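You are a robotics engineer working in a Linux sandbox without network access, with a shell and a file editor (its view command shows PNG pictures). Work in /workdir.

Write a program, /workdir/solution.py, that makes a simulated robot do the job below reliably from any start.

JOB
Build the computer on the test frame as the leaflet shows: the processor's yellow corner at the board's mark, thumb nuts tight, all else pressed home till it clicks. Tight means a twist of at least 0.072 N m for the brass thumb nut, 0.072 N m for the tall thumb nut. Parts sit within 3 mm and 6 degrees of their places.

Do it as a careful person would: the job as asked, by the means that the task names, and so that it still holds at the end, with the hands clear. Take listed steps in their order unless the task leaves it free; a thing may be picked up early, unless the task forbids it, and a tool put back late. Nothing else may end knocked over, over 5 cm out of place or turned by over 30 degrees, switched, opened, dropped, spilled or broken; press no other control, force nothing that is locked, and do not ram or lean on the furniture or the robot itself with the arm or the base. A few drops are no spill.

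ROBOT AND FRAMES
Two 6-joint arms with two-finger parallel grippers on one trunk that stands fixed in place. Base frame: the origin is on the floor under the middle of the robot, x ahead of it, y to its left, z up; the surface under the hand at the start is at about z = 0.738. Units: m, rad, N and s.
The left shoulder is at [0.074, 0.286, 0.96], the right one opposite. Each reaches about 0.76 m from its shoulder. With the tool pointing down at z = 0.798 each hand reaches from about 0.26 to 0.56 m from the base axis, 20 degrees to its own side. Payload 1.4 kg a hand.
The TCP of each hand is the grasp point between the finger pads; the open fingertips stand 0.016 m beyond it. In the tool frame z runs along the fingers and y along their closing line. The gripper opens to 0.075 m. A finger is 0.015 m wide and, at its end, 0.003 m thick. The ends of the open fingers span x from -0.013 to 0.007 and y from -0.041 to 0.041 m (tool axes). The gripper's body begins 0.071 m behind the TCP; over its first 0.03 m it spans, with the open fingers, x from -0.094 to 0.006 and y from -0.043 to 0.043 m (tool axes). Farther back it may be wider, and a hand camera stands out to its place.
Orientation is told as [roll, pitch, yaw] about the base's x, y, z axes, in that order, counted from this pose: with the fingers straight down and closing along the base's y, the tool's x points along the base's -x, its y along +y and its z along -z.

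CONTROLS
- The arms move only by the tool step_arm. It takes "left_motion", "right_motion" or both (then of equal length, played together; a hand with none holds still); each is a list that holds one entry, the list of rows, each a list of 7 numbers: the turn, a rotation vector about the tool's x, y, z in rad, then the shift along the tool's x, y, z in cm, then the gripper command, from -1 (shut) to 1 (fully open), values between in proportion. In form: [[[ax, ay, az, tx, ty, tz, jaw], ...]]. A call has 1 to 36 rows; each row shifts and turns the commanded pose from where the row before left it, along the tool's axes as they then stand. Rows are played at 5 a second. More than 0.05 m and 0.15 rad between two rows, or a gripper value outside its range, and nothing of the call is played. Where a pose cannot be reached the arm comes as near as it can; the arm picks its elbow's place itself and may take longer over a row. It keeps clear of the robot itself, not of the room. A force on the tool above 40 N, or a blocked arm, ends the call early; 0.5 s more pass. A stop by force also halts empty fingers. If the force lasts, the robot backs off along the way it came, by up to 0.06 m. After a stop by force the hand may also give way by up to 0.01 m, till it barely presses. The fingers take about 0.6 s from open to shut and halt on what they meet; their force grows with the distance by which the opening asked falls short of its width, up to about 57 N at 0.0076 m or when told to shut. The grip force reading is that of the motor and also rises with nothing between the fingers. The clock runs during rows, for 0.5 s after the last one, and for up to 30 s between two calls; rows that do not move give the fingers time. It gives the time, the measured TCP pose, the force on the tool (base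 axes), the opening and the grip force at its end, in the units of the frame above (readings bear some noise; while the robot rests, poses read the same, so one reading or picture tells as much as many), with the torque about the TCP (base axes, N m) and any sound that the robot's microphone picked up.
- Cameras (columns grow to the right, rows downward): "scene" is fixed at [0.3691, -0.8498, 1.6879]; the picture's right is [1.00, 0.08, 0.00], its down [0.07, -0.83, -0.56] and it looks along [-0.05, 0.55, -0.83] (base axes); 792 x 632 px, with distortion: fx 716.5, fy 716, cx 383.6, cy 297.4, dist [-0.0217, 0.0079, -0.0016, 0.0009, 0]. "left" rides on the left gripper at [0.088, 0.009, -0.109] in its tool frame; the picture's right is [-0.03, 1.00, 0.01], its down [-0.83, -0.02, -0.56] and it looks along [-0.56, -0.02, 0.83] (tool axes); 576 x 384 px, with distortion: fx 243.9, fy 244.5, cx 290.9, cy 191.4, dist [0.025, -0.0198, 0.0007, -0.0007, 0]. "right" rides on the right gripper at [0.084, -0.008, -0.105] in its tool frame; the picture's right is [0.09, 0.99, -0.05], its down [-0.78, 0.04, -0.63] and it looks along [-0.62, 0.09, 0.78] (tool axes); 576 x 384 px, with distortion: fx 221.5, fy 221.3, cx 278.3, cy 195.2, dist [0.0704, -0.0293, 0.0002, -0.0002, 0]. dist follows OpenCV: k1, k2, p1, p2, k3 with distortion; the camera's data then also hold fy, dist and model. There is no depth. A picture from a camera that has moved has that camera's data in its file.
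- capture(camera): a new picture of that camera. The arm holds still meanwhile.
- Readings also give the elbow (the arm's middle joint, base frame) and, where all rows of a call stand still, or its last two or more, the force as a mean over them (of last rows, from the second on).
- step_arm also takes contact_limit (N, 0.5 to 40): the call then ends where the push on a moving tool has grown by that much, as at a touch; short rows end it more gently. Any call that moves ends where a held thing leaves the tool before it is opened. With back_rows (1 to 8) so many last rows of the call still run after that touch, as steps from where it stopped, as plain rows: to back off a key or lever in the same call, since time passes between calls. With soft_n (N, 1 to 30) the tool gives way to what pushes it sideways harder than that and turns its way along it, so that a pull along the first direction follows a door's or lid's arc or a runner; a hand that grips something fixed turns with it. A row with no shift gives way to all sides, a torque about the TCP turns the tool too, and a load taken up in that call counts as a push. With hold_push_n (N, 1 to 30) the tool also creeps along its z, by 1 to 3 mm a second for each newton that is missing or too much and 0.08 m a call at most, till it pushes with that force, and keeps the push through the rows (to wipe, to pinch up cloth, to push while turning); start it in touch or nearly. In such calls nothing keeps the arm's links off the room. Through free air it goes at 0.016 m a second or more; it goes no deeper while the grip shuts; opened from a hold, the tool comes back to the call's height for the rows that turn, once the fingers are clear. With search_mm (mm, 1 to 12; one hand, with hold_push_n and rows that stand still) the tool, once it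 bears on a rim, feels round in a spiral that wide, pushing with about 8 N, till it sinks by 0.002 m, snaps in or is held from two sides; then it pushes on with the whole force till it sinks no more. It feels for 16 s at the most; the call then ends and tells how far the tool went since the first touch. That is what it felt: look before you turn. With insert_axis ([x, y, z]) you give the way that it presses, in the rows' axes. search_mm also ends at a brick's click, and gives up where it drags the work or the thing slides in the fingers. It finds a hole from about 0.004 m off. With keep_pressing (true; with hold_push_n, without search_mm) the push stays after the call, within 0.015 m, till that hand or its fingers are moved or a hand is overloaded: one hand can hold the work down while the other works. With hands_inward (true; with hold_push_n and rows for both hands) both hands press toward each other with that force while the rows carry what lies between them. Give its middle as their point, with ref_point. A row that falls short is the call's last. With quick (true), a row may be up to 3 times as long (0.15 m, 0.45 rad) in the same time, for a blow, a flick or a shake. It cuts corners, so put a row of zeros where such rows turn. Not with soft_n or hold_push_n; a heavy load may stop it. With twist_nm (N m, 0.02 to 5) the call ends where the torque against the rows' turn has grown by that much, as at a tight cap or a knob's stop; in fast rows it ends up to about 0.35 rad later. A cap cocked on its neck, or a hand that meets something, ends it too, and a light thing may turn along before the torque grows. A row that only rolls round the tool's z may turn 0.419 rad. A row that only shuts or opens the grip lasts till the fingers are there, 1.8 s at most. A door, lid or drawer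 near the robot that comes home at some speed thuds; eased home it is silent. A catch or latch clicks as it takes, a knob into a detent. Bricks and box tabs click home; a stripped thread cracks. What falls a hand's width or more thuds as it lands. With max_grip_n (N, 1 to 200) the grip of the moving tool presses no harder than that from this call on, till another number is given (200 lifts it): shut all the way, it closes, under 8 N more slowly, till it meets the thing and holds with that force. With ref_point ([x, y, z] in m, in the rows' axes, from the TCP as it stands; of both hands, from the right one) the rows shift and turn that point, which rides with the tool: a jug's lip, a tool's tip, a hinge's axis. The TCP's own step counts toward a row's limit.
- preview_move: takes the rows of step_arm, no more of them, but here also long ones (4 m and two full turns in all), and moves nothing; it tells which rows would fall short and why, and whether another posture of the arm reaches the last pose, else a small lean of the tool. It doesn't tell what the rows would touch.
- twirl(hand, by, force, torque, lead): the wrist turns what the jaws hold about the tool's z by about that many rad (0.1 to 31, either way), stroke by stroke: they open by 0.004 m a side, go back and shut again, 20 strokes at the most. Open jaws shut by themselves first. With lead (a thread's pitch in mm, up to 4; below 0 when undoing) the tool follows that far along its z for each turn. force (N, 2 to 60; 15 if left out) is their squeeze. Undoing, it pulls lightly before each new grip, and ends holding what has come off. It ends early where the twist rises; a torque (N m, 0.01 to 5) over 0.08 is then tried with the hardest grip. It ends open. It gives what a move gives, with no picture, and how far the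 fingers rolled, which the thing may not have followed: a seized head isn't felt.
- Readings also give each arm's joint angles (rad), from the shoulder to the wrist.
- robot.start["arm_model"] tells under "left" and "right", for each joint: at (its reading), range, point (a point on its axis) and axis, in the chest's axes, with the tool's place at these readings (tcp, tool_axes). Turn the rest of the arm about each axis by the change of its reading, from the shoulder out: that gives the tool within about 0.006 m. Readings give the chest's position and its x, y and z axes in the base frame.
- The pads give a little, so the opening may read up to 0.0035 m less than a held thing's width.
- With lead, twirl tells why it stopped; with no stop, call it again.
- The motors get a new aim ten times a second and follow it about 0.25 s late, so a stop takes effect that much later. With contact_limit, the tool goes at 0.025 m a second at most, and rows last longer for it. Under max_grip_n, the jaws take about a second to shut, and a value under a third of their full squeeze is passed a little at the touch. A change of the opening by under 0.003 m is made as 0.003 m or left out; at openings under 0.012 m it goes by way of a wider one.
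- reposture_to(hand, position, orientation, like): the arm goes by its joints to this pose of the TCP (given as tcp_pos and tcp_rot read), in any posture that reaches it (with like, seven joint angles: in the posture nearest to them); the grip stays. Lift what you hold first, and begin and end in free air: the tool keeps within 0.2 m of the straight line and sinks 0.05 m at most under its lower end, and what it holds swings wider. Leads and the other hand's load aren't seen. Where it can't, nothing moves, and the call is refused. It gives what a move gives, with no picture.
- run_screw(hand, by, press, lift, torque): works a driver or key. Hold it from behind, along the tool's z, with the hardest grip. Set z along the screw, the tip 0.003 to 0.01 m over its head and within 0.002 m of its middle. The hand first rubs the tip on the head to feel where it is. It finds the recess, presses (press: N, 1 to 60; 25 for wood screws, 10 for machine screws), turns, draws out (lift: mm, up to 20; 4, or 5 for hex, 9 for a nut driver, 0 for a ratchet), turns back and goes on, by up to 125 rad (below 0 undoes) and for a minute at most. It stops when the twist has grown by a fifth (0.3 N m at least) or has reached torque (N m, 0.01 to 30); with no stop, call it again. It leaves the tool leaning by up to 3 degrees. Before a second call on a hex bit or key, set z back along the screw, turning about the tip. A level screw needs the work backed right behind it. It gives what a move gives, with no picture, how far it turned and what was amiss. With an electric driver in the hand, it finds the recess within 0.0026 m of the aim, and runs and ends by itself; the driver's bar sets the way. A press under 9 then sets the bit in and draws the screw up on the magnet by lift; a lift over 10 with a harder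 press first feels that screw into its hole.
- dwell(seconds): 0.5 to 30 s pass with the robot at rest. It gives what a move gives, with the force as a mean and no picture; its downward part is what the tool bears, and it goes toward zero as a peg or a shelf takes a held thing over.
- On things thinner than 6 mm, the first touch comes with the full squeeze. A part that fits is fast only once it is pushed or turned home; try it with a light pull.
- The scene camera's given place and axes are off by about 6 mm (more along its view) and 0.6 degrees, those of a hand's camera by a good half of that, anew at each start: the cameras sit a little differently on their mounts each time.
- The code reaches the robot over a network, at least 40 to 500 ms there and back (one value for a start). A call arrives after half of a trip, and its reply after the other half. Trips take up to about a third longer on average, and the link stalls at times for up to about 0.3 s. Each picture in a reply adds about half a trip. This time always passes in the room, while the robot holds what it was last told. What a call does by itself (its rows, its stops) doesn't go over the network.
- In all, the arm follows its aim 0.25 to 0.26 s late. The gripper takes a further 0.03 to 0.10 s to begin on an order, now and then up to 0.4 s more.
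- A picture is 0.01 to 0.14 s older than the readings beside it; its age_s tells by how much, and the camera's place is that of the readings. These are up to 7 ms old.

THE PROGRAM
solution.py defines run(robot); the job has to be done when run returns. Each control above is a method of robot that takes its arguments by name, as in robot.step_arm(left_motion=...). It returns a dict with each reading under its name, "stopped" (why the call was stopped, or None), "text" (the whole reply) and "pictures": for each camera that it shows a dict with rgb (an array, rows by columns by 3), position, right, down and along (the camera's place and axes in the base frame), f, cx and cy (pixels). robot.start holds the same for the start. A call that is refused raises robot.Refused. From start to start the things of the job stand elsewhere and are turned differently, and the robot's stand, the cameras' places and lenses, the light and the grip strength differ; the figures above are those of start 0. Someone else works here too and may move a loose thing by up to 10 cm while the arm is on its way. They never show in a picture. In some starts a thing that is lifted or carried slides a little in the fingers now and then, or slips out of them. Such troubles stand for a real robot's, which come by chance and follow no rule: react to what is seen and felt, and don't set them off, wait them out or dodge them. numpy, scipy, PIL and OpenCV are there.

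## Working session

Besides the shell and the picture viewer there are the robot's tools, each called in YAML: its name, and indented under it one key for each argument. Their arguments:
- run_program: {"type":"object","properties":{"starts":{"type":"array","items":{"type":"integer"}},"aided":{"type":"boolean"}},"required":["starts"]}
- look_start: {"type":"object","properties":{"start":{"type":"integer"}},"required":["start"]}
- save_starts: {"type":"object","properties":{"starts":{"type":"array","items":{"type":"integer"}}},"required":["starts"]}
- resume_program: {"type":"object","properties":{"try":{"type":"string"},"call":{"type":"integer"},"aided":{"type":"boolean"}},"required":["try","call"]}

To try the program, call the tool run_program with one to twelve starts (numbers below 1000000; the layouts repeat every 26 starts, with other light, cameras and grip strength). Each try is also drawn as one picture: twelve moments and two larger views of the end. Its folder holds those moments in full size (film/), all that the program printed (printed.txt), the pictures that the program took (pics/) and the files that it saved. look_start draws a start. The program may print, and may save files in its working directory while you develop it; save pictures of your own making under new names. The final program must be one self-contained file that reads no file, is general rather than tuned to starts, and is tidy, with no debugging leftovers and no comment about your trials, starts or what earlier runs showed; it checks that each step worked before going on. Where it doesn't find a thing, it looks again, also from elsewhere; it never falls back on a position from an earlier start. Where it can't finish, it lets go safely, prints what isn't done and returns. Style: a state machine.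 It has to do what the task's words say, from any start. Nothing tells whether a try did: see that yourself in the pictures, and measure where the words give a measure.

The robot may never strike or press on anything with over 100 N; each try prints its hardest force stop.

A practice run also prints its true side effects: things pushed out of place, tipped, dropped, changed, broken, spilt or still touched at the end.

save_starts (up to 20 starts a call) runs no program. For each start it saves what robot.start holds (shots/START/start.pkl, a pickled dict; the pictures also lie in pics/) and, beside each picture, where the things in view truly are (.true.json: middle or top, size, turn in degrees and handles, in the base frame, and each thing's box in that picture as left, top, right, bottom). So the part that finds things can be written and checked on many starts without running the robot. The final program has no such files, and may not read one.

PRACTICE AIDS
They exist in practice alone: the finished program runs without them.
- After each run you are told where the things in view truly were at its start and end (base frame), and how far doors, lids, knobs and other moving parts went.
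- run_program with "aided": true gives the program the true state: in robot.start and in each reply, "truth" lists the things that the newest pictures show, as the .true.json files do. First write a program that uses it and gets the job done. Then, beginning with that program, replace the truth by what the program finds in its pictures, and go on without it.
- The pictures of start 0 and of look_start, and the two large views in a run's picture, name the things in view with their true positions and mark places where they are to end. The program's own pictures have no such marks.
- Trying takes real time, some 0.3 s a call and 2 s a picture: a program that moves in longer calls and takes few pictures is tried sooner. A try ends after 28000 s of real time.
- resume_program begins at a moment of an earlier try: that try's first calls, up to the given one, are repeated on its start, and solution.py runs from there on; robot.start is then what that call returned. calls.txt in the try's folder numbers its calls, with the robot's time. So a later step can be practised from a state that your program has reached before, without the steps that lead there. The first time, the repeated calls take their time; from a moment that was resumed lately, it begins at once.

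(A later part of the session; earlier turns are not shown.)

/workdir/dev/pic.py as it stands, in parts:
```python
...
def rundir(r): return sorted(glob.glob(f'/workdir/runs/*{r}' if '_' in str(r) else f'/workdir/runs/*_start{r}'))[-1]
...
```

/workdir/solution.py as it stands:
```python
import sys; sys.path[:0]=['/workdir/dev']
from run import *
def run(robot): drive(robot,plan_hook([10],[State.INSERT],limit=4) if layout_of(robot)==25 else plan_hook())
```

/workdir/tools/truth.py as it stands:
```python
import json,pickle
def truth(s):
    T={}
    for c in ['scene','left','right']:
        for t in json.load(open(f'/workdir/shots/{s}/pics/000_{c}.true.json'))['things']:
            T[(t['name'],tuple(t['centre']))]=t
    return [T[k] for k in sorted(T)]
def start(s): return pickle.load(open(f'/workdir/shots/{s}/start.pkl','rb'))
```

```bash
cd /workdir && cat src/l_handling.py
```

```text
# ---------------------------------------------------------------------------------------------
# Taking, passing on and setting down
# ---------------------------------------------------------------------------------------------

class Moved(Setback):
    """A part lies otherwise than the plan assumed."""


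def inspect(world, arm, *things):
    """Refine the poses of things from one new picture. Tells whether the last of them was seen."""
    view = world.look(arm)
    return [world.track(view, thing) for thing in things][-1]


def landmarks(world, point, but):
    """The larger things that lie near a point."""
    near = [thing for thing in world.known([but]) if thing.parent is world.table and thing.kind is not CARRIER
            and thing.shape.radius > 0.025 and norm(thing.middle - point) < 0.16 + thing.shape.radius]
    return sorted(near, key=lambda thing: norm(thing.middle - point) - thing.shape.radius)[:3]


def observe(world, point, distance, earlier=(), steepness=0.85, thing=None):
    """Bring the camera of an empty hand to bear on a point, from another direction than the earlier ones."""
    def preference(directions):
        return 4 * abs(directions[:, 2] + steepness) + sum(2 * np.exp(-norm(directions - old) ** 2 / 0.15) for old in earlier)

    options = [(*vantage(world, arm, point, distance, preference, thing), arm) for arm in world.arms if not world.held_by(arm)]
    _, T, arm = min(options, key=lambda option: option[0])
    if T is None:
        raise Setback("no place to look from")
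    arm.balked.append(arm.angles(T))
    go(world, arm, T)
    arm.balked.pop()
    return arm


def witnesses(world, thing):
    """Bring the other hand's camera to bear on a held part, across the view of the hand that holds it, if it can be done."""
    def preference(directions):
        return 3 * abs(directions[:, 2] + 0.5) + 4 * (directions @ own_view) ** 2

    point, other = thing.T[:3, 3], world.other(thing.parent)
    own_view = unit(point - thing.parent.camera().T[:3, 3])
    cost, T = vantage(world, other, point, 0.14 + 0.6 * thing.shape.radius, preference, thing)
    trace('witness', cost)  #DBG
    if cost > 7:
        return []
    try:
        travel(world, other, T)
    except Setback:
        withdraw(world, other)
        return []
    return [other]


def look_round(world, point, distance, count, earlier=()):
    """Pictures of a place from several new directions."""
    views = []
    for _ in range(count):
        directions = [unit(point - view.arm.camera().T[:3, 3]) for view in [*earlier, *views]]
        views.append(world.look(observe(world, point, distance, directions)))
        for thing in landmarks(world, point, None):
            world.track(views[-1], thing)
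    return views


def glances(world, thing, distance, count, steepness=0.65):
    """Look at a thing from one direction after another. Yields whether it was seen."""
    directions = []
    for _ in range(count):
        arm = observe(world, thing.middle, distance, directions, steepness, thing)
        directions.append(unit(thing.middle - arm.camera().T[:3, 3]))
        yield inspect(world, arm, *thing.chain())


def shows(world, thing, distance):
    """Whether a thing is seen where it is believed to be."""
    return any(glances(world, thing, distance, 3, 0.85))


def make_sure_of(world, thing):
    """Look at a thing until it is clear which way round it lies."""
    if thing.certainty < 100:
        any(thing.certainty >= 100 for _ in glances(world, thing, 0.12 + thing.shape.radius, 3))


def level_roll(thing):
    """Give a round part that lies on its side axes of which one is level."""
    x, y, z = thing.T[2, :3]
    if len(thing.kind.turns) > 4 and abs(z) < 0.7 and not isinstance(thing.parent, Arm):
        thing.relabel(turn(2, np.arctan2(y, x)))


def holding(arm, thing):
    return -4.5 * MM < arm.opening - thing.grasp.width * thing.world.size < 2.5 * MM


def close_on(world, arm, thing, grasp):
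    """Shut the jaws, which square and centre the part between them."""
    arm.relax()
    arm.grip(0, thing.kind.squeeze)
    thing.grasp = grasp
    if not holding(arm, thing):
        arm.grip(0, thing.kind.squeeze)
    if not holding(arm, thing):
        raise Setback(f"the jaws stopped at {arm.opening / MM:.1f} mm on the {thing.kind.name}")
    closing = arm.T[:3, 1]
    along = unit(np.cross(closing, UP if thing.parent is not world.other(arm) else arm.T[:3, 2]))
    jaws = pose(np.c_[along, closing, np.cross(along, closing)], apply(arm.T, grasp.bite[None])[0])
    thing.attach(arm, covariance=thing.play(jaws, (1.5, 0.7 + thing.wobble / 2, 3), (0.5, 2, 0.3)))
    thing.wobble = thing.kind.wobble
    arm.weight, arm.load_middle = thing.kind.weight, apply(thing.pose.T, thing.shape.middle[None])[0]
    square, thing.looks = thing.pose.placed() @ grasp.tool(world.size) @ shift(grasp.bite), 0
    world.belief.update(square.J[::2], -to_twist(square.T)[::2], np.diag(np.array([0.015, 0.015, 0.4 * MM]) ** -2))


def advance(world, arm, thing, aim, retreat):
    """Bring the open jaws round a part, looking on the way. retreat(T, distance) gives the line of approach."""
    for distance in (0.02, 0):
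        if arm.room(aim()) < 0.012:
            raise Moved(f"the {thing.kind.name} is out of this grasp's reach")
        arm.line(retreat(aim(), distance), 0.008)
        arm.settle(retreat(aim(), distance), 1.2, 2.5, 3)
        inspect(world, arm, *thing.chain())
    arm.settle(arm.unswung(aim(), aim()[:3, 3]), 1, 0.7, 4)


def check_hold(world, arm, thing):
    if not holding(arm, thing) or inspect(world, arm, thing) is False:
        raise Setback(f"the {thing.kind.name} does not sit in the fingers as it should")


def seize(world, thing, leg):
    """Take hold of a part where it lies."""
    def aim():
        return thing.T @ leg.turned @ leg.grasp.tool(world.size) @ leg.misfit

    arm, planned = leg.arm, aim()
    arm.jaws = gape(world, leg.grasp, norm(to_twist(leg.misfit)[:3]))
    go(world, arm, backed_off(planned, 0.045))
    if inspect(world, arm, *landmarks(world, thing.middle, thing), thing) is False:
        raise Setback(f"the {thing.kind.name} is not where it was")
    level_roll(thing)
    change = to_twist(inverse(planned) @ aim())
    if norm(change[:3]) > 0.12 or norm(change[3:]) > 0.008:
        raise Moved(f"the {thing.kind.name} lies otherwise than was thought")
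    advance(world, arm, thing, aim, backed_off)
    tool = leg.grasp.tool(world.size)
    thing.relabel(leg.turned @ tool @ leg.misfit @ inverse(tool))
    close_on(world, arm, thing, leg.grasp)
    inspect(world, arm, thing)


def work_loose(world, thing, holder):
    """Rock a held part out of its slot, and see that its holder does not come up with it."""
    arm, start, steps = thing.parent, thing.T, np.arange(1, 25)
    for swing in (3, 5, 7):
        rocking = shift(np.outer(steps, 0.5 * MM * UP)) @ start @ turn(0, swing * DEG * np.sin(steps * np.pi / 3))
        arm.follow(arm.nearest(rocking @ inverse(thing.pose.T)), free=False)
        view, eye, slot = world.look(arm), arm.camera().T, inverse(holder.T) @ start
        fit = max((search(view, holder.shape, inverse(eye) @ T, holder.freedom() + spread(0.7, 1.5), world.bodies(view, [holder]))
                   for T in (holder.T, thing.T @ inverse(slot))), key=lambda fit: fit.quality)
        trace('loose', fit.quality * 100, (eye @ fit.pose @ slot - start)[2, 3] * 1e3, (thing.T - start)[2, 3] * 1e3)  #DBG
        if fit.quality < 0.4 or (eye @ fit.pose @ slot - start)[2, 3] < 0.003 + 0.35 * (thing.T - start)[2, 3]:
            return
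        arm.line(start @ inverse(thing.pose.T), 0.002, free=False)
    let_go(world, thing, holder)
    raise Setback(f"the {thing.kind.name} sticks in the {holder.kind.name}")


def take(world, thing, leg):
    """Pick a part up."""
    arm, holder = leg.arm, thing.parent
    seize(world, thing, leg)
    if holder in world.of_kind(TRAY):
        work_loose(world, thing, holder)
    arm.line(lifted(arm, arm.T, arm.T[2, 3] + 0.03), 0.006)
    check_hold(world, arm, thing)
    trace('held', (apply(inverse(thing.pose.T), leg.grasp.bite[None])[0] - leg.grasp.point * world.size) @ thing.T[:3, :3].T * 1e3, 'c%.0f' % thing.certainty)  #DBG


def let_go(world, thing, support):
    """Open the jaws and draw the hand back."""
    arm = thing.parent
    arm.relax()
    thing.attach(support, covariance=thing.play(shift(thing.middle), 1.5, (1, 1, 1 if support is world.table else 3)))
    if support is world.table and angle_from_up(thing.T[:3, 2]) < 0.2:
        lying = thing.pose.placed()
        world.belief.update(lying.J[:2], np.array([-lying.T[2, 1], lying.T[2, 0]]), np.eye(2) / (thing.kind.wobble * DEG) ** 2)
    arm.grip(gape(world, thing.grasp))
    arm.follow([*straight(arm.T, backed_off(arm.T, 0.012), 0.005), backed_off(arm.T, 0.024), backed_off(arm.T)])


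def slide(world, thing, leg):
    """Slide a thing along the table, with all that it carries."""
    arm = leg.arm
    seize(world, thing, leg)
    arm.weight, thing.home = 0.0, thing.T if thing.home is None else thing.home
    try:
        arm.haul(leg.station @ inverse(thing.pose.T), unit((leg.station - thing.T)[:3, 3]) * 2 * thing.kind.weight)
    except Setback:
        thing.attach(world.table)
        raise
    let_go(world, thing, world.table)
    thing.pose.loosen(thing.freedom())
    if not inspect(world, arm, thing):
        raise Setback(f"the {thing.kind.name} did not slide as it should")


def drag(world, thing, leg):
    """Draw a part along the table with the shut fingertips."""
    arm, middle, move = leg.arm, thing.middle, (leg.station - thing.T)[:3, 3]
    arm.jaws = 0.001
    go(world, arm, raised(leg.touch, 0.025))
    if inspect(world, arm, *landmarks(world, middle, thing), thing) is False:
        raise Setback(f"the {thing.kind.name} is not where it was")
    hand = arm.nearest(shift(thing.middle - middle) @ leg.touch)
    arm.line(raised(hand, 0.007), 0.006)
    arm.settle(raised(hand, 0.007), 2, 3, 3)
    arm.line(hand, 0.002, free=False)
    bear_down(arm, hand, apply(hand, END * MM * UP[None])[0], 4)
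    trace('down', (arm.T - hand)[:3, 3] * 1e3, arm.reply[arm.hand + "_force"])  #DBG
    arm.haul(shift(move) @ raised(hand, (arm.T - hand)[2, 3]), (2 + thing.kind.weight) * (unit(move) - 2 * UP))
    trace('drawn', (arm.T - hand)[:3, 3] * 1e3, arm.reply[arm.hand + "_force"])  #DBG
    arm.relax()
    thing.lose()
    thing.hint = shift(0.7 * move) @ thing.hint
    arm.line(raised(arm.T, 0.03), 0.008)


def withdraw(world, arm):
    """After a mishap: note if a part has been dropped, and back off from all that is close."""
    thing = world.held_by(arm)
    arm.grip(arm.jaws, arm.squeeze)
    if thing and arm.opening < 0.5 * MM:
        thing.lose()
    if not world.held_by(arm) and not arm.jaws and arm.opening > 0.5 * MM:
        arm.grip(arm.opening + 0.01)
    clutter, balls = Clutter.around(world, arm), load_balls(world, arm)
    if clutter.gap(arm.T, balls) < 0.02:
        ways = np.array([arm.T, backed_off(arm.T), arm.T @ shift((0, 0, -0.05)), lifted(arm, arm.T, arm.T[2, 3] + 0.035)])
        ways = ways[3:] if world.held_by(arm) else ways
        arm.line(ways[np.argmax(clutter.gap(ways, balls, 0.05) - (arm.room(ways) < 0))], 0.008, free=False)
    if arm.stopped:
        arm.resync()


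def discard(world, thing):
    """Lay a part on a free bit of table, as flat as may be, however it sits in the fingers."""
    arm, spots = thing.parent, free_spots(world, thing)
    hands = np.array([*turn(1, np.pi - np.array([0, 0.35, 0.7])), *thing.kind.rests @ inverse(thing.pose.T)])
    hands = (yaws(12)[:, None] @ hands).reshape(-1, 4, 4)
    balls, middles = load_balls(world, arm), apply(hands @ thing.pose.T, thing.shape.middle[None])[:, 0]
    heights = middles[:, 2] - (apply(hands, balls[:, :3])[..., 2] - balls[:, 3]).min(1)
    hands = (shift(spots)[:, None] @ shift(np.outer(heights - 0.008, UP) - middles) @ hands).reshape(-1, 4, 4)
    costs = 300 * np.tile(heights, len(spots)) + norm(arm.angles(hands) - arm.q)
    usable = np.flatnonzero(np.minimum(arm.room(hands), arm.room(raised(hands, 0.04))) > 0.05)
    usable = usable[Clutter.around(world, but=[thing]).gap(raised(hands[usable], 0.01), balls) > 0.008]
    if not len(usable):
        raise Setback(f"no room to lay the {thing.kind.name} down")
    hand = hands[usable[costs[usable].argmin()]]
    go(world, arm, raised(hand, 0.04))
    arm.line(hand, 0.005, free=False)
    thing.lose()
    arm.grip(arm.opening + 0.015)
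    arm.line(backed_off(hand, 0.05), 0.008)


def carry(world, thing, T):
    """Bring a held part to a pose."""
    arm, hand = thing.parent, T @ inverse(thing.pose.T)
    if arm.room(hand) < 0.008:
        raise Moved(f"the {thing.kind.name} cannot be brought there as it sits in the fingers")
    go(world, arm, hand)


def set_down(world, thing, station):
    arm = thing.parent
    carry(world, thing, raised(station, 0.022))
    inspect(world, arm, *landmarks(world, thing.middle, thing), thing)
    hand = station @ inverse(thing.pose.T)
    arm.line(raised(hand, 0.005), 0.008)
    arm.settle(raised(hand, 0.005), 1.5, 3, 2)
    arm.line(raised(hand, -0.001), 0.002, free=False)
    push(thing, station, 2.5)
    let_go(world, thing, world.table)
    if not inspect(world, arm, thing):
        raise Setback(f"the {thing.kind.name} did not stay where it was set down")


def hand_over(world, thing, leg):
    """Pass a part to the other hand."""
    def aim():
        return thing.T @ leg.taker.tool(world.size)

    def retreat(T, distance):
        return T @ shift((0, 0, -distance))

    giver, taker = leg.arm, world.other(leg.arm)
    carry(world, thing, leg.meeting)
    check_hold(world, giver, thing)
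    taker.jaws = gape(world, leg.taker) + 0.004
    travel(world, taker, retreat(aim(), ARMS_LENGTH))
    if not inspect(world, taker, thing):
        raise Setback(f"the {taker.hand} hand does not see the {thing.kind.name}")
    taker.line(retreat(aim(), 0.04))
    inspect(world, taker, thing)
    advance(world, taker, thing, aim, retreat)
    close_on(world, taker, thing, leg.taker)
    giver.grip(gape(world, leg.grasp) + 0.004)
    giver.follow([*straight(giver.T, retreat(giver.T, 0.02), 0.007), retreat(giver.T, 0.04), retreat(giver.T, ARMS_LENGTH)])
    check_hold(world, taker, thing)
    inspect(world, giver, thing)


# ---------------------------------------------------------------------------------------------
# Fitting, pressing and tightening
# ---------------------------------------------------------------------------------------------

PECKS = [np.array([np.cos(2.4 * k), np.sin(2.4 * k), 0]) * 0.45 * MM * max(k - 5, 0) ** 0.5 * bool(k % 5) for k in range(28)]
TIGHT, LEAST_TURNS, MOST_TURNS = 0.11, 7, 11


class Seat:
    """Where a part belongs, on another thing."""

    def __init__(self, world, kind, base, place):
        self.world, self.kind, self.base, self.place = world, kind, world.of_kind(base)[0], place
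        self.part, self.way, self.done, self.setbacks = None, UPRIGHT, False, 0
        self.presses, self.wound, self.tight = 0, 0.0, False

    def placed(self):
        return self.base.placed() @ self.world.sized(self.place) @ self.way

    @property
    def T(self):
        return self.placed().T

    def marks(self):
        """The things by which the seat is located. The first carries the others."""
        return list(dict.fromkeys(self.base.chain() + self.world.of_kind(FRAME)))


def bear_down(arm, hand, point, force):
    """With the hand straight above or below a pose, push down at a point until it sinks no more."""
    for _ in range(5):
        height = arm.T[2, 3]
        arm.exert(raised(hand, height - hand[2, 3]), -force * UP, point)
        if arm.T[2, 3] > height - 0.4 * MM:
            return


def push(thing, T, force):
    bear_down(thing.parent, T @ inverse(thing.pose.T), T[:3, 3], force)


def peck(arm, hand, point):
    """Lift the hand a little, bring it down at a pose, and push lightly."""
    if arm.T[2, 3] < hand[2, 3] - 0.002:
        arm.line(raised(arm.T, hand[2, 3] + 0.003 - arm.T[2, 3]), 0.003, free=False)
    hand = arm.unswung(hand, point)
    way = [*arm.nodded(arm.T, [max(hand[2, 3] + 0.004 - arm.T[2, 3], 0)]), *arm.nodded(hand, np.array([5, 5, 3, 1, -0.5, -2]) * MM)]
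    arm.exert(way[-1], -1.5 * UP, point, way)
    bear_down(arm, hand, point, 4)


def overhang(thing):
    """How far the fingertips reach below a held part."""
    return -apply(inverse(thing.pose.T), np.array([(-6.5, 0, END), (6.5, 0, END)]) * MM)[:, 2].min()


def insert(world, thing, seat):
    """Guide a held part into its seat, feeling round for it if it lands on the rim, and press it home."""
    def aim(height, offset=0.0):
        return shift(offset + height * UP) @ seat.T @ inverse(thing.pose.T)

    def sight():
        for eye in [*helpers, arm]:
            if eye is not arm:
                eye.unforeseen.loosen(np.eye(6) * 0.006 ** 2)
            view = world.look(eye)
            *shown, seen = [world.track(view, one) for one in [*seat.marks(), thing]]
            logged(world, eye, [*seat.marks(), thing])  #DBG
            if eye is not arm and not seen:
                helpers.clear()
        if False in shown and True not in shown:
            raise Setback(f"the {seat.marks()[0].kind.name} does not show where it was")
        if not holding(arm, thing) or arm.room(np.array([aim(0), aim(mouth + 0.003)])).min() < 0.008:
            raise Setback(f"the {thing.kind.name} has slid too far in the fingers")
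        return (thing.T - seat.T)[:3, 3]

    arm, mouth, drift = thing.parent, thing.kind.mouth * world.size, np.zeros(3)
    helpers, hover = [], mouth + 0.005 + 0.02 * thing.shape.radius
    carry(world, thing, raised(seat.T, mouth + 0.016))
    sight()
    arm.line(aim(hover), 0.002)
    arm.settle(aim(hover), 3, 4, 3)
    sight()
    for count, spot in enumerate(PECKS):
        peck(arm, aim(mouth, spot + drift), seat.T[:3, 3])
        helpers += witnesses(world, thing) if count == 2 else []
        miss = sight()
        trace('peck', *spot[:2] * 1e3, to_twist(inverse(seat.T) @ thing.T) * 1e3)  #DBG
        likely = miss[2] < mouth - 1.2 * MM or (count % 3 == 2 and norm(miss[:2]) < 0.8 * MM)
        if thing.kind.clicks and likely and norm(miss[:2]) < 2.5 * MM and norm(thing.grasp.point[:2]) < 0.03:
            arm.grip(0)
            press(arm, arm.T, seat.T[:3, 3])
            miss = sight()
        if clicked(arm) or (miss[2] < max(mouth - 2.5 * MM, 1.3 * MM) and norm(miss[:2]) < 2.5 * MM):
            return
        if miss[2] < overhang(thing) + 1 * MM and norm(miss[:2]) < 0.7 * MM:
            return
        drift = np.clip(drift + 0.4 * (spot - miss) * (1, 1, 0), -2 * MM, 2 * MM)
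    raise Setback(f"the {thing.kind.name} does not go into its seat")


def clicked(arm):
    return "snap" in arm.heard or "click" in arm.heard


def press(arm, hand, point):
    """With the hand about a pose, press down on a point, harder and harder. Tells whether it clicked."""
    start = arm.T[2, 3]
    for force in np.unique(np.minimum((9, 15, 20, 24, 27, 30, 33), arm.strength(hand, point))):
        if clicked(arm) or norm(arm.reply[arm.hand + "_force"]) > 35 or arm.T[2, 3] < min(start, hand[2, 3]) - 0.005:
            break
        bear_down(arm, hand, point, force)
        trace('press', force, (arm.T - hand)[:3, 3] * 1e3, arm.reply[arm.hand + "_force"])  #DBG
    bear_down(arm, hand, point, 2)
    return clicked(arm)


def press_home(world, thing):
    """Press on the middle of a part that stands in the mouth of its seat, with the fingertips or with the jaws shut on
    it. Returns the arm that did it."""
    def aim():
        return thing.T @ leg.turned @ leg.grasp.tool(world.size)

    grips, base = Grips(world, thing, thing.kind.presses), thing.parent
    costs, ways = grips.at(thing.T)
    for a, g in np.argwhere(np.isfinite(costs)):
        costs[a, g] += 0.4 * max(30 - world.arms[a].strength(thing.T @ ways[a, g] @ grips.tools[g], thing.middle), 0)
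    if not np.isfinite(costs.min()):
        raise Setback(f"no fingertip reaches the top of the {thing.kind.name}")
    a, g = np.unravel_index(costs.argmin(), costs.shape)
    arm, leg = world.arms[a], Leg(world.arms[a], grips.grasps[g], ways[a, g])
    trace('presser', 'LR'[a], leg.grasp.lean / DEG, leg.grasp.width * 1e3, costs.min())  #DBG
    arm.jaws = 0.001
    thing.failures[arm.hand, leg.grasp] += 1
    if leg.grasp.width:
        seize(world, thing, leg)
        arm.grip(0)
        press(arm, arm.T, thing.middle)
        let_go(world, thing, base)
        return arm
    go(world, arm, raised(aim(), 0.022))
    inspect(world, arm, *thing.chain())
    arm.line(raised(aim(), 0.003), 0.006)
    arm.settle(raised(aim(), 0.003), 0.7, 1.5)
    arm.line(raised(aim(), -0.002), 0.0015, free=False)
    press(arm, aim(), apply(aim(), leg.grasp.bite[None])[0])
    arm.line(raised(aim(), 0.022), 0.008)
    return arm


def sits(world, thing, seat, arm, height):
    """Whether a part is seen within some height over its seat: from where a hand is, or else from elsewhere."""
    directions = []
    for attempt in range(3):
        arm = observe(world, thing.middle, 0.16, directions, 0.65, thing) if attempt else arm
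        directions.append(unit(thing.middle - arm.camera().T[:3, 3]))
        seen = inspect(world, arm, *seat.marks(), thing)
        miss = min(to_twist(inverse(seat.T) @ thing.T @ thing.kind.turns), key=norm)
        trace('sits', miss * 1e3)  #DBG
        skew = norm(miss[:2 if thing.kind in NUTS else 3])
        if seen and norm(miss[3:5]) < 2.5 * MM and miss[5] < height and skew < 0.025 + MM / thing.shape.radius:
            return True
    return False


def stroke_for(world, nut, seat):
    """The arm and grasp that can turn a nut farthest at a time, and the angles that the stroke goes through."""
    grips, angles = Grips(world, nut), np.arange(360, -360, -10) * DEG
    hands = (raised(seat.T, 0.001) @ turn(2, angles[:36]))[:, None] @ grips.tools
    costs = np.tile(grips.by_clearance(hands, grips.by_reach(hands), grips.clutter), (2, 1, 1))
    best, best_merit = None, 0
    for a, g in np.argwhere(np.isfinite(costs).sum(0) > 8):
        arm, grasp = world.arms[a], grips.grasps[g]
        jumps = abs(np.diff(arm.angles(np.tile(hands[:, g], (2, 1, 1))), axis=0, prepend=0)).max(1)
        good = (costs[:, a, g] < grasp.cost + grasp.lean ** 2 + 1.4) & (jumps < 0.35)
        for run in np.split(np.arange(72), np.flatnonzero(~good)):
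            run = run[1:][:21]
            merit = (len(run) - 2) / (1 + costs[run, a, g].mean() + 3 * max(abs(grasp.lean) - 0.35, 0)) if len(run) > 4 else 0
            if merit > best_merit:
                best, best_merit = (arm, grasp, angles[run]), merit
    return best


def twist_borne(arm, leads):
    """The twist about the upright that best explains how much more the commands lead the joints."""
    J = adjoint(pose(arm.T[:3, :3], -0.01 * arm.T[:3, 2])) @ jacobian(arm.hand, arm.q)
    likely = np.diag([0.1, 0.1, 1, 5, 5, 5]) ** 2
    return -(likely @ J @ np.linalg.solve(J.T @ likely @ J + np.diag(0.5 * arm.band(arm.q) * STIFFNESS) ** 2, leads * STIFFNESS))[2]


def tighten(world, nut, seat, arm, grasp, angles):
    """Run a nut down its stud, stroke by stroke, until the pads slip on it. Tells whether it bears enough twist."""
    def hand(angle):
        return raised(seat.T, (1.5 if arm.jaws else -0.5) * MM) @ turn(2, angle) @ grasp.tool(world.size)

    def sweep(start, end):
        arm.follow(hand(np.linspace(start, end, int(abs(end - start) / 0.23) + 2)), free=False, quick=True)

    def leads(opening):
        """Mean lead of the commands in small steps over one facet of the nut's head."""
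        readings = []
        arm.grip(opening)
        for step in (9, 18, 27, 36):
            arm.follow([hand(trial - step * DEG)], free=False)
            readings.append(arm.lead())
        arm.grip(wide)
        sweep(trial - 36 * DEG, trial)
        return np.mean(readings, 0)

    first, last, trial, twist = angles[0], angles[-1], angles.mean() + 18 * DEG, 0.0
    arm.jaws = wide = gape(world, grasp)
    go(world, arm, backed_off(hand(first)))
    inspect(world, arm, *seat.marks(), nut)
    advance(world, arm, seat.base, lambda: hand(first), backed_off)
    nut.attach(seat.base, seat.placed() @ shift(UP * MM), spread(1, (0.5, 0.5, 1.5)))
    strokes = 0 if seat.wound and not seat.tight else 1
    while True:
        for _ in range(strokes):
            arm.grip(0)
            if arm.opening < 0.006:
                raise Setback(f"the jaws missed the {nut.kind.name}")
            seat.wound += (first - last) / (2 * np.pi)
            sweep(first, last)
            arm.grip(wide)
            sweep(last, first)
        if seat.wound > LEAST_TURNS or not strokes:
            sweep(first, trial)
            idle = leads(wide)
            twist = twist_borne(arm, leads(0) - idle)
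            trace('twist %.1f %.3f' % (seat.wound, twist))  #DBG
            if twist > TIGHT or seat.wound > MOST_TURNS:
                break
            sweep(trial, first)
        inspect(world, arm, *seat.marks())
        arm.settle(hand(first), 1.5, 1.5, 2)
        strokes = round(4.5 / (first - last))
    arm.line(backed_off(arm.T), 0.008)
    return twist > TIGHT
```

```bash
cd /workdir && cat src/i_motion.py && cat tools/build.py tools/sub.py tools/brief.py
```

```text
# ---------------------------------------------------------------------------------------------
# Keeping clear of things, travelling, and choosing from where to look
# ---------------------------------------------------------------------------------------------

TRUNK_BLOCKS = np.array([[(-0.1, -0.438, 0.77), (0.173, 0.438, 0.876)], [(-0.1, -0.08, 0.77), (0.18, 0.08, 1.3)],
                         *[(place - (0.06, 0.06, 0.1), place + (0.06, 0.06, 0.04)) for place in SHOULDER.values()]])
FINGER_ROWS = [(14.7, -5.8, 5.3, 1.3, 1.3), (11, -7.5, 5.3, 1.5, 1.5), (5, -10.6, 5.2, 1.9, 1.9), (-1, -15.3, 5, 2.4, 2.4),
               (-8, -20.6, 4.4, 3.3, 3), (-16, -28.5, 3.8, 4.6, 3.8), (-26, -41, 2, 7.8, 5.7), (-39, -57, 0, 12, 8)]
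HAND_BLOCKS = np.array([[[-50, -42, -43], [8, 42, 16]], [[-98, -48, -210], [8, 48, -43]], [[8, -25, -140], [110, 25, -92]]]) * MM


def hand_balls(arm, opening):
    """Middles and radii of balls that cover a hand, in the tool's axes."""
    balls = [(x, side * (opening / MM / 2 + y), z, radius) for z, x0, x1, y, radius in FINGER_ROWS
             for x in np.linspace(x0, x1, 5) for side in (-1, 1)]
    balls += [(x, y, z, 15) for x in (-84, -58, -33, -8) for y in (-32, 0, 32) for z in (-60, -88) if y or z < -70]
    balls += [(-44, 0, z, 40) for z in (-120, -155, -190)]
    camera = arm.mount.T[:3, 3] / MM + (6, 0, -8)
    balls += [(*camera, 20), (*(camera - (30, 0, 5)), 12), (*(camera - (60, 0, 10)), 12)]
    return np.array(balls) * MM


def part_balls(shape):
    """Points all over the underside and the top of a part's bounding box."""
    counts = np.ceil((shape.high - shape.low) / 0.02).astype(int) + 1
    axes = [np.linspace(*span) for span in zip(shape.low, shape.high, counts)]
    return np.array([(*point, 0) for point in itertools.product(*axes)])


class Clutter:
    """The table, what else its chart shows, and sets of blocks, each set with its pose."""

    def __init__(self, level, groups, chart=None):
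        self.level, self.groups, self.chart = level, groups, chart

    @classmethod
    def around(cls, world, arm=None, but=()):
        """All that is in the way of an arm; given none, the other hand is left out."""
        groups = [(np.eye(4), TRUNK_BLOCKS)]
        groups += [(thing.T, thing.shape.blocks) for thing in world.known(but) if thing.parent is not arm]
        if arm:
            other = world.other(arm)
            forearm = other.footing().T @ link_poses(other.hand, other.q)[2]
            groups += [(other.T, HAND_BLOCKS + [[-0.02], [0.02]]), (forearm, np.array([[[-0.07, -0.08, -0.05], [0.32, 0.08, 0.13]]]))]
        return cls(world.level, groups, world.chart)

    def gap(self, poses, balls, enough=0.03):
        """For each pose, the least distance of balls that ride on it from the clutter."""
        middles = apply(poses, balls[:, :3])
        radii = np.broadcast_to(balls[:, 3], middles.shape[:-1])
        gaps = np.minimum(middles[..., 2] - self.level - radii, enough)
        if self.chart:
            gaps = np.minimum(gaps, self.chart.to_strange[self.chart.cells(middles)] - radii)
        for T, blocks in self.groups:
            local = (middles - T[:3, 3]) @ T[:3, :3]
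            near = np.maximum(blocks[:, 0].min(0) - local, local - blocks[:, 1].max(0)).max(-1) - radii < gaps
            points, least = local[near], np.inf
            for low, high in blocks if len(points) else ():
                outside = np.maximum(low - points, points - high)
                least = np.minimum(least, norm(np.maximum(outside, 0)) + np.minimum(outside.max(-1), 0))
            gaps[near] = np.minimum(gaps[near], least - radii[near])
        return gaps.min(-1)


def load_balls(world, arm):
    balls, held = hand_balls(arm, arm.opening), world.held_by(arm)
    if held:
        points = part_balls(held.shape)
        balls = np.vstack([balls, np.c_[apply(held.pose.T, points[:, :3]), points[:, 3]]])
    return balls


def inward(arm, T):
    return unit((SHOULDER[arm.hand] - T[..., :3, 3]) * (1, 1, 0))


def remoteness(T):
    """How far pose(s) lie from the nearer shoulder, seen from above."""
    return np.min([norm(T[..., :2, 3] - place[:2]) for place in SHOULDER.values()], 0)


def lifted(arm, T, height):
    """T raised to a height, and drawn toward the shoulder as far as the arm's reach makes necessary."""
    rise = max(height - T[2, 3], 0)
    for share, back in itertools.product((1, 0.6, 0.3), (0, 0.02, 0.04, 0.07, -0.03)):
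        above = shift(share * rise * UP + back * inward(arm, T)) @ T
        if abs(back) <= 0.6 * share * rise and arm.room(above) > 0.015:
            return above
    return arm.nearest(raised(T, rise))


def travel(world, arm, goal):
    """Take the hand to a pose by the lowest way that is clear. An idle hand's command creeps, and is renewed first."""
    if world.other(arm).calls > arm.synced + 40:
        arm.synced = world.other(arm).calls
        arm.resync()
    clutter, balls, start = Clutter.around(world, arm), load_balls(world, arm), arm.T
    ends = clutter.gap(np.array([start, goal]), balls)
    best, best_spare, best_gap, bulge = None, -np.inf, -np.inf, np.clip(2 - abs(np.linspace(-2, 2, 25)), 0, 1)[:, None]
    for tuck, height in itertools.product((0, 0.07, 0.14), world.level + np.array([0, 0.1, 0.14, 0.19, 0.25, 0.32])):
        up, over = lifted(arm, start, height), lifted(arm, goal, height)
        across = arm.pose_at(np.linspace(arm.angles(up), arm.angles(over), 25))
        across = arm.nearest(shift(tuck * bulge * inward(arm, across)) @ across)
        length = norm(np.diff(apply(across, balls[:, :3]), axis=0)).sum(0).max()
        gap = clutter.gap(across, balls).min()
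        spare = gap - min(0.025, ends.min() - 0.004 + 0.1 * length)
        if spare > best_spare + 0.001:
            best, best_spare, best_gap = [up, *across[3:-1:3], over] if tuck else [up, over], spare, gap
        if spare >= 0:
            break
    if best_gap < min(0.003, ends.min() - 0.012):
        raise Setback(f"no clear way for the {arm.hand} hand")
    *way, over = best
    eased = arm.pose_at(arm.angles(over) + np.clip(arm.angles(way[-1]) - arm.angles(over), -0.03, 0.03))
    arm.follow([*straight(start, way[0], 0.025), *way, eased, *straight(over, goal, 0.025), goal])


def park(world, arm):
    """Take a hand out of the way, to its own side."""
    outward = np.sign(SHOULDER[arm.hand][1])
    rest = shift(SHOULDER[arm.hand]) @ turn(2, outward) @ shift((0.22, 0, 0.03)) @ DOWN
    if norm(arm.T[:3, 3] - rest[:3, 3]) > 0.03:
        travel(world, arm, rest)


def make_way(world, arm, goal):
    """Park the other hand if it is anywhere near this one's way to a pose."""
    other = world.other(arm)
    way = arm.pose_at(np.linspace(arm.angles(arm.T), arm.angles(goal), 8))[:, :2, 3]
    reaching = np.linspace(SHOULDER[other.hand], other.T[:3, 3], 8)[:, :2]
    if norm(way[:, None] - reaching).min() < 0.27:
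        park(world, other)


def go(world, arm, goal):
    make_way(world, arm, goal)
    travel(world, arm, goal)


def hidden(world, thing, eyes):
    """For each of some places, the share of a thing's corners that other things or the hand that holds it hide."""
    bodies = [(one.shape, one.T) for one in world.known([thing]) if norm(one.middle - thing.middle) < 0.1 + one.shape.radius]
    if isinstance(thing.parent, Arm):
        bodies.append((Shape(finger_solids(thing.parent.opening) + palm_solids(thing.parent.opening)), thing.parent.T))
    corners = apply(raised(thing.T, 0.002), np.array(list(itertools.product(*zip(thing.shape.low, thing.shape.high)))))
    return np.array([np.mean(np.max([shape.cast(apply(inverse(T), eye[None])[0], (corners - eye) @ T[:3, :3])[0]
                                     for shape, T in bodies], 0, initial=0) > 1.02) for eye in eyes])


def vantage(world, arm, point, distance, preference, thing=None):
    """The cost of the best pose from which a hand's camera has a point, or a thing there, in view; and that pose.

    preference gives the cost of each direction of view."""
    leans = turn(1, -np.arange(-30, 61, 15) * DEG)[:, None] @ turn(0, np.array([0, -0.4, 0.4]))
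    hands = (yaws(24)[:, None] @ leans.reshape(-1, 4, 4) @ DOWN).reshape(-1, 4, 4)
    cameras = hands @ arm.mount.T
    directions = cameras[:, :3, :3] @ unit(np.array([0, -0.33, 1]))
    stretches = np.array([1, 1.2, 1.45, 1.75, 2.1])[:, None]
    poses = shift(point - cameras[:, :3, 3] - distance * stretches[..., None] * directions) @ hands
    angles = arm.angles(poses)
    way = abs(angles - arm.q) @ np.array([0.3, 0.1, 0.1, 0.1, 0.3, 0.1]) + sum(3 * np.exp(-3 * norm(angles - q) ** 2) for q in arm.balked)
    costs = np.where(arm.room(poses) > 0.1, preference(directions) + 2 * (stretches - 1) + way, np.inf).ravel()
    poses, order = poses.reshape(-1, 4, 4), np.argsort(costs)[:np.isfinite(costs).sum()]
    clutter, balls = Clutter.around(world, arm if thing and thing.parent is world.other(arm) else None), load_balls(world, arm)
    clear = (k for batch in np.array_split(order, len(order) // 50 + 1) for k in batch[clutter.gap(poses[batch], balls) > 0.022])
    clear = list(itertools.islice(clear, 150 if thing else 1))
    if not clear:
        return np.inf, None
    costs = costs[clear] + (4 * hidden(world, thing, (poses[clear] @ arm.mount.T)[:, :3, 3]) if thing else 0)
    return costs.min(), poses[clear[costs.argmin()]]
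import glob,re
doc=open('/workdir/src/doc.txt').read()
text=doc+''.join(l for f in sorted(glob.glob('/workdir/src/[a-z]_*.py')) for l in open(f) if not l.rstrip().endswith('#DBG'))
open('/workdir/solution.py','w').write(text); compile(text,'solution.py','exec')
print(len(text.split('\n')),'lines',re.findall(r'\btrace\(.|logged|\.note|\.last\b|DBG',text.replace('np.trace','')))
def sub(f,a,b,n=1):
    f=f if '/' in f else __import__('glob').glob(f'/workdir/src/{f}_*.py')[0]
    s=open(f).read(); assert a in s,(f,a); open(f,'w').write(s.replace(a,b,n))
"""brief.py run... : one line per part"""
import sys,glob,re
for r in sys.argv[1:]:
    d=sorted(glob.glob(f'/workdir/runs/*{r}' if '_' in r else f'/workdir/runs/*_start{r}'))[-1]; out=d[14:]; last=None; pk=[]; F=0
    for l in open(d+'/printed.txt'):
        l=re.sub(' +',' ',l.strip())
        if not l or l[0]=='#': continue
        w=l.replace('[',' ').replace(']',' ').split()
        if w[0]=='peck': pk.append(w[-1].rstrip('.')); continue
        if pk: out+=' pk('+(','.join(pk) if len(pk)<7 else f'{len(pk)}x:'+','.join(pk[:3]+pk[-2:]))+')'; pk=[]
        if w[0]=='press': F=w[1]; continue
        m=re.match(r'@(\d+) t(\d+) real\d+ (\w+) ?([a-z ]*)(.*)',l)
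        if m:
            if F: out+=f' F{F}'; F=0
            if m[3] in('CHOOSE','PLAN'): continue
            if m[4].strip()!=last: out+=f'\nt{m[2]} '+m[4][:6]+':'; last=m[4].strip()
            out+=f' {m[3][:4]}@{m[1]}'+(' '+m[5] if m[5] else '')
        elif w[0]=='sits': x=list(map(float,w[1:])); out+=' s(%.0f°,%.1f,%.1f)'%((x[0]**2+x[1]**2)**.5*.0573,(x[3]**2+x[4]**2)**.5,x[5])
        elif w[0]=='!!': out+=' <'+l.split("[",1)[1][1:-2].replace('heard: ','')[:60]+'>'
        elif w[0]=='held': out+=' h'+w[-1]
        elif w[0]=='stroke' and 'op' in w: pass
        else: out+=' {'+l[:70]+'}'
    print(out[:5000])
```

```bash
cd /workdir && cat src/h_world.py && cat dev/pic.py dev/replay.py
```

```text
# ---------------------------------------------------------------------------------------------
# What is known of the things on the table, kept up to date from the hands' pictures
# ---------------------------------------------------------------------------------------------

class Thing:
    """A part whose pose is kept against its parent: the table, an arm or another thing. No parent: not found."""

    def __init__(self, world, kind):
        self.world, self.kind = world, kind
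        self.parent, self.grasp, self.hint, self.home, self.seated = None, None, None, None, False
        self.pose = UnknownPose(world.belief, np.eye(4), 0.0)
        self.evidence, self.looks, self.failures = np.zeros(len(kind.lookalikes)), 0, collections.Counter()
        self.wobble = kind.wobble

    def placed(self):
        return self.parent.placed() @ self.pose.placed()

    @property
    def T(self):
        return self.parent.T @ self.pose.T

    @property
    def found(self):
        return self.parent.found if isinstance(self.parent, Thing) else self.parent is not None

    @property
    def shape(self):
        return self.kind.shape.scaled(self.world.size)

    @property
    def middle(self):
        return apply(self.T, self.shape.middle[None])[0]

    @property
    def lookalikes(self):
        return pose(self.kind.lookalikes[:, :3, :3], self.kind.lookalikes[:, :3, 3] * self.world.size)

    @property
    def certainty(self):
        """How strong the evidence is that the part lies this way round."""
        return -self.evidence[1:].max(initial=-np.inf)

    def chain(self):
        """The things that carry this one, the lowest first, and then this one."""
        return [*(self.parent.chain() if isinstance(self.parent, Thing) else ()), self]

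    def riders(self):
        return [thing for thing in self.world.things if thing.parent is self]

    def attach(self, parent, placed=None, covariance=0.0, seated=False):
        self.pose.assign(parent.placed().inverse() @ (placed or self.placed()), covariance)
        self.parent, self.seated = parent, seated

    def lose(self):
        """Forget the pose, but for a hint of where to look."""
        for rider in self.riders() if self.kind is TRAY else ():
            rider.lose()
        self.hint, self.parent = self.T, None

    def relabel(self, turned):
        """Give the part other axes of its own, without moving it."""
        self.pose.assign(self.pose.placed() @ turned, 0.0)
        for rider in self.riders():
            rider.pose.assign(self.world.belief.certain(inverse(turned)) @ rider.pose.placed(), 0.0)

    def play(self, axes, degrees, millimetres):
        return play(self.T, axes, degrees, millimetres)

    def freedom(self):
        """How the part may have moved unnoticed: sliding between the fingers, or on what it lies on."""
        if isinstance(self.parent, Arm):
            return self.play(self.parent.T @ shift((0, 0, 0.01)), (1.5, 8, 1.5), (3, 0.4, 3))
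        if self.seated:
            return self.play(shift(self.middle), 0.01, (0.15, 0.15, 0.01))
        tilt = 1.5 if isinstance(self.parent, Thing) else self.wobble
        return self.play(shift(self.middle), (tilt, tilt, 5), (4, 4, min(tilt, 1)))


class World:
    def __init__(self, robot, kinds):
        self.belief = Belief()
        trunk = UnknownPose(self.belief, shift((0, 0, 0.9)), spread((0.7, 1, 0), 0))
        self.arms = [Arm(robot, hand, self.belief, trunk) for hand in SHOULDER]
        self.scale = Unknown(self.belief, [0.97], 0.04)
        self.table = UnknownPose(self.belief, shift((0, 0, 0.74)), spread(0, (0, 0, 8)))
        self.things = [Thing(self, kind) for kind in kinds]
        self.chart = None

    @property
    def size(self):
        return self.scale.value[0]

    @property
    def level(self):
        return self.table.T[2, 3]

    def sized(self, place):
        """A shift given in mm at full size."""
        offset = np.array(place) * MM
        return Placed(shift(offset * self.size), np.outer(np.r_[0, 0, 0, offset], self.scale.J))

    def known(self, but=()):
        return [thing for thing in self.things if thing.found and thing not in but]

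    def of_kind(self, *kinds):
        return [thing for thing in self.things if thing.kind in kinds]

    def held_by(self, arm):
        return next((thing for thing in self.things if thing.parent is arm), None)

    def other(self, arm):
        return self.arms[arm is self.arms[0]]

    def bodies(self, view, but=()):
        """Shapes and poses, in the camera's axes, of all that may show in a view."""
        eye = inverse(view.arm.T @ view.arm.mount.T)
        hands = [(shape, eye @ arm.T) for arm, shape in view.hands]
        return hands + [(thing.shape, eye @ thing.T) for thing in self.known(but)]

    def look(self, arm):
        """A new picture, with the arms as they stand now."""
        view = View(arm.capture(), arm.tint, arm.wood)
        arm.wood = view.wood
        view.hands = [(copy.copy(one), Shape(finger_solids(one.opening) + palm_solids(one.opening))) for one in (arm, self.other(arm))]
        view.arm = view.hands[0][0]
        return view

    def seen_from(self, view, placed):
        """A pose in the camera's axes. A kit that is larger than believed looks nearer."""
        seen = view.arm.camera().inverse() @ placed
        seen.J[3:] -= np.outer(seen.T[:3, 3] @ seen.T[:3, :3] / self.size, self.scale.J)
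        return seen

    def reading(self, seen, fit):
        """A fit as a measurement for the filter."""
        damping = np.linalg.inv(self.belief.covariance(seen.J) + spread(2, 3)) * 0.1
        miss = to_twist(inverse(seen.T) @ fit.pose) + np.linalg.solve(fit.information + damping, fit.gradient)
        return seen.J, miss, fit.information / 4

    def learn(self, J, miss, information):
        self.belief.update(J, miss, information / max(1, self.belief.surprise(J, miss, information) / 14) ** 2)

    def see_fingers(self, view):
        """The fingers in a picture tell where the camera sits on the hand."""
        seen = view.arm.mount.placed().inverse()
        fit = Fit(view, Shape(finger_solids(view.arm.opening)), seen.T, self.belief.covariance(seen.J) + spread(0.3, 1),
                  [(Shape(palm_solids(view.arm.opening)), seen.T)], (12, 6, 3, 2))
        self.last = fit, 0, 0  #DBG
        if fit.quality > 0.55:
            J, miss, information = self.reading(seen, fit)
            self.learn(J, miss, blunted(information, play(np.eye(4), shift((0, 0, 0.012)), 1.2, 0.4)))

    def tell_apart(self, view, thing, fit, doubt, others):
        """Add to the evidence on which way round a thing lies, and return the fit for the likeliest way."""
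        fits = [fit] + [Fit(view, thing.shape, fit.pose @ turned, doubt, others, (5, 3, 2)) for turned in thing.lookalikes[1:]]
        thing.evidence += lookalike_evidence(view, thing.shape, [one.pose for one in fits], others)
        thing.evidence += [one.quality * min(fit.length, 150) for one in fits]
        best = thing.evidence.argmax()
        thing.relabel(thing.lookalikes[best])
        thing.evidence = np.roll(thing.evidence, -best) - thing.evidence[best]
        return fits[best]

    def track(self, view, thing):
        """Refine a thing's pose. True: it is there; False: it is not; None: the view does not show its place."""
        held, freedom = isinstance(thing.parent, Arm), thing.freedom()
        seen, shape, others = self.seen_from(view, thing.placed()), thing.shape, self.bodies(view, [thing])
        doubt = 2 * self.belief.covariance(seen.J) + spread(0.3, 0.5)
        fit = search(view, shape, seen.T, doubt, others)
        if fit.length < 15:
            return None
        if fit.quality < 0.55 or self.belief.surprise(*self.reading(seen, fit)) > 12:
            moved = search(view, shape, fit.pose, doubt + freedom, others)
            fit = moved if moved.quality > fit.quality + (0.1 if held else 0.02) else fit
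        self.last = fit, self.belief.surprise(*self.reading(seen, fit)), self.reading(seen, fit)[1]  #DBG
        if fit.quality < 0.4:
            return False
        if not held and thing.certainty < 400:
            fit = self.tell_apart(view, thing, fit, doubt + 0.1 * freedom, others)
        J, miss, information = self.reading(self.seen_from(view, thing.placed()), fit)
        for share in (0.03, 0.2, 1, 4):
            if fit.quality > 0.5 and self.belief.surprise(J, miss, information) > 14:
                thing.pose.loosen(share * freedom)
                thing.looks = 0
        thing.looks = thing.looks + 1 if held else 1
        self.learn(J, miss, information / thing.looks ** 2)
        return True
import sys; sys.path[:0]=['/workdir/dev','/workdir/tools']
import json,glob
import run as R
from run import *
def rundir(r): return sorted(glob.glob(f'/workdir/runs/*{r}' if '_' in str(r) else f'/workdir/runs/*_start{r}'))[-1]
def pic(r,call):
    d=rundir(r); caps=[int(l.split()[0]) for l in open(d+'/calls.txt') if 'capture' in l]; k=caps.index(call)+1
    fs=sorted((f for f in glob.glob(f'{d}/pics/*.png') if '/000_' not in f),key=lambda f:int(os.path.basename(f).split('_')[0])); f=fs[k-1-(len(caps)-len(fs))]
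    p=json.load(open(f[:-4]+'.json')); p['rgb']=cv2.imread(f)[:,:,::-1]; p['hand']=f[:-4].split('_')[-1]; return p
def ck(r,n): return restore(f'{rundir(r)}/ck{n}.pkl')[0]
def opening(r,call,hand):
    o=None
    for l in open(rundir(r)+'/moves.txt'):
        w=l.split()
        if int(w[0])<call and w[1]==hand[0]: o=float(w[w.index('op')+1])*MM
    return o
"""replay(run, ckrun, first, last): yields (builder, arm, view, call) for each picture of a run"""
import sys; sys.path[:0]=['/workdir/dev']
from pic import *
def replay(r,ckr,n0,n1):
    b=ck(ckr,n0); w=b.world; d=rundir(r)
    for o in w.things+w.arms+b.seats+[b]:
        for k,v in DEFAULTS.items(): o.__dict__.setdefault(k,v)
    mv={int(l.split()[0]):l.split() for l in open(d+'/moves.txt')}
    for l in open(d+'/calls.txt'):
        n=int(l.split()[0])
        if not n0<n<=n1: continue
        if 'capture' in l:
            p=pic(r,n); arm=w.arms[p['hand']=='right']; arm.capture=lambda:p; yield b,arm,real_look(w,arm),n
        elif n in mv:
            m=mv[n]; arm=w.arms[m[1]=='r']; h=arm.hand; q=np.array(m[3:9],float)/1e3; T=tool_pose(h,q)@DOWN
            arm.take({'text':'',h+'_opening':float(m[m.index('op')+1])*MM,h+'_joint angles':np.insert(q*JOINT_SIGNS[h]+JOINT_ZEROS,2,0),h+'_tcp_pos':T[:3,3],h+'_tcp_rot':Rotation.from_matrix(T[:3,:3]).as_euler('xyz')})
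def tw(A,B): x=to_twist(inverse(A)@B); return '(%.1f %.1f %.1f|%.1f %.1f %.1f)'%(*x[:3]/DEG,*x[3:]/MM)
```

```bash
cd /workdir && python tools/brief.py 051_start265 && cat > /tmp/a.py <<'E'
import sys; sys.path[:0]=['/workdir/dev']
from replay import *
import os
d=rundir('051_start265'); print(sorted(int(f[2:-4]) for f in os.listdir(d) if f.startswith('ck') and f.endswith('pkl')))
from truth import truth
for t in truth(5): print(t['name'],t['centre'],t.get('size'),t.get('yaw'),t.get('tilt'))
E
python /tmp/a.py; grep -n "def likely_poses" -A48 src/d_vision.py
```

```text
051_start265
t0 : SURV@2 {scale 0.940 missing ['storage module']}
t154 mainbo: TAKE@71 6.5 R40[30,74,21]= hcinf INSE@87 pk(1.6) CHEC@98 s(0°,0.4,0.5)
t205 brass : FIND@99 {found [ 188. -365. 737.] up [1. 0. 0.] w0.60 c234} {plan: no way brings the brass thumb nut to its seat} RECO@103 FIND@107 {found [ 188. -365. 737.] up [ 1. 0. -0.] w0.62 c220} {plan: no way brings the brass thumb nut to its seat} RECO@111 {END @115 t246 real281}
[2, 71, 87, 98, 99, 103, 107, 111, 115]
brass thumb nut [0.19, -0.366, 0.738] [0.012, 0.012, 0.019] 71.0 90
brass thumb nut [0.448, 0.066, 0.738] [0.012, 0.012, 0.019] 2.0 90
brass thumb nut [0.452, 0.132, 0.738] [0.012, 0.012, 0.019] -129.0 90
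brass thumb nut [0.619, 0.129, 0.738] [0.012, 0.012, 0.019] 99.0 90
cooling fan [0.324, -0.155, 0.739] [0.057, 0.057, 0.014] 18.0 0
fan guard [0.296, -0.411, 0.737] [0.057, 0.057, 0.009] 156.0 0
heat sink [0.333, -0.639, 0.749] [0.1, 0.057, 0.034] 153.0 0
mainboard [0.616, -0.018, 0.747] [0.16, 0.16, 0.03] -137.0 0
memory module [0.397, -0.446, 0.751] [0.125, 0.007, 0.031] 65.0 3
memory module [0.425, -0.459, 0.751] [0.125, 0.007, 0.031] 65.0 3
network card [0.523, -0.517, 0.736] [0.011, 0.065, 0.043] -57.0 90
processor [0.231, -0.306, 0.745] [0.038, 0.038, 0.004] -134.0 0
storage module [0.106, -0.472, 0.739] [0.021, 0.057, 0.014] 75.0 0
tall thumb nut [0.274, -0.477, 0.738] [0.012, 0.012, 0.034] 110.0 88
tall thumb nut [0.394, 0.037, 0.738] [0.012, 0.012, 0.034] -141.0 88
test frame [0.476, -0.232, 0.749] [0.198, 0.188, 0.035] -119.0 0
294:def likely_poses(view, camera, kind, size, rests, level, open_pixels, ground):
295-    """Poses in which a part may be resting at a level, the likeliest first, for a camera at a pose.
296-
297-    The part has to show at open pixels, with some pixels of ground about it."""
298-    shape = kind.shape.scaled(size)
299-    shares = memberships(view, view.features, telling_materials(shape)) * open_pixels[..., None]
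300-    wood = (np.float32(ground) - np.float32(0.25)) * open_pixels
301-    height = camera[2, 3] - level - np.ptp(shape.corners @ kind.rests[rests[0]][2, :3]) / 2
302-    found, cover = [], shares.sum(-1)
303-    for elevation in ELEVATIONS if height > 0.03 else ():
304-        radii = max(height / np.sin(elevation) / shape.radius, 1.5)
305-        cell = view.focal[0] * 2 * SPAN / CELLS / radii
306-        if cell < 0.5:
307-            continue
308-        soft = cv2.GaussianBlur(shares, (0, 0), 0.4 * cell).reshape(shares.shape)
309-        step, wide = max(int(cell), 2), int(CELLS * cell / 3) + 1
310-        wider = int(CELLS * cell * (0.8 + 0.025 / shape.radius))
311-        promising = (cv2.blur(cover, (wide, wide)) > 0.2) & (cv2.blur(wood, (wider, wider)) >= 0)
312-        rays = unit(view.rays(np.argwhere(promising[::step, ::step])[:, ::-1] * step)) @ camera[:3, :3].T
313-        slopes = np.arcsin(-rays[:, 2])
314-        rays = rays[(ELEVATIONS[abs(slopes[:, None] - ELEVATIONS).argmin(1)] == elevation) & (slopes > 21 * DEG)]
315-        for batch in np.array_split(rays, len(rays) // 1500 + 1) if len(rays) else ():
316-            right = unit(np.cross(batch, UP))
317-            axes = (np.stack([right, np.cross(batch, right), batch], 1) @ camera[:3, :3]).astype(np.float32)
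318-            pixels = view.project(np.c_[square_grid(CELLS), np.full(CELLS ** 2, radii)].astype(np.float32) @ axes)
319-            patches = cv2.remap(soft, pixels.astype(np.float32), None, cv2.INTER_NEAREST).reshape(len(batch), -1)
320-            for rest in rests:
321-                ways, weights = stencils(kind, rest, elevation, 1 / max(round(1 / radii, 1), 0.1))
322-                scores = patches @ weights.T
323-                for k in np.argsort(-scores.max(1))[:60]:
324-                    way = turn(2, np.arctan2(batch[k, 1], batch[k, 0])) @ ways[scores[k].argmax()]
325-                    drop = camera[2, 3] - level + ((shape.corners - shape.middle) @ way[2, :3]).min()
326-                    middle = camera[:3, 3] - batch[k] * drop / batch[k, 2]
327-                    found.append((scores[k].max(), middle, way, rest))
328-    chosen = {rest: [] for rest in rests}
329-    for score, middle, way, rest in sorted(found, key=lambda entry: -entry[0]):
330-        if score > 0.2 and all(norm((middle - other) @ way[:3, :3] / (shape.high - shape.low + 0.02)) > 0.4 for other in chosen[rest]):
331-            chosen[rest].append(middle)
332-            yield shift(middle) @ way @ shift(-shape.middle)
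333-
334-
335-def pixels_around(view, shape, T):
336-    """A square of pixels that covers a shape and its surroundings."""
337-    corners = np.clip(view.project(apply(T, shape.corners)), 0, view.size)
338-    middle, half = (corners.max(0) + corners.min(0)) / 2, np.ptp(corners, axis=0) / 2 + 1
339-    return (middle + square_grid(48) * half).reshape(48, 48, 2)
340-
341-
342-def colour_match(view, shape, T, others):
```

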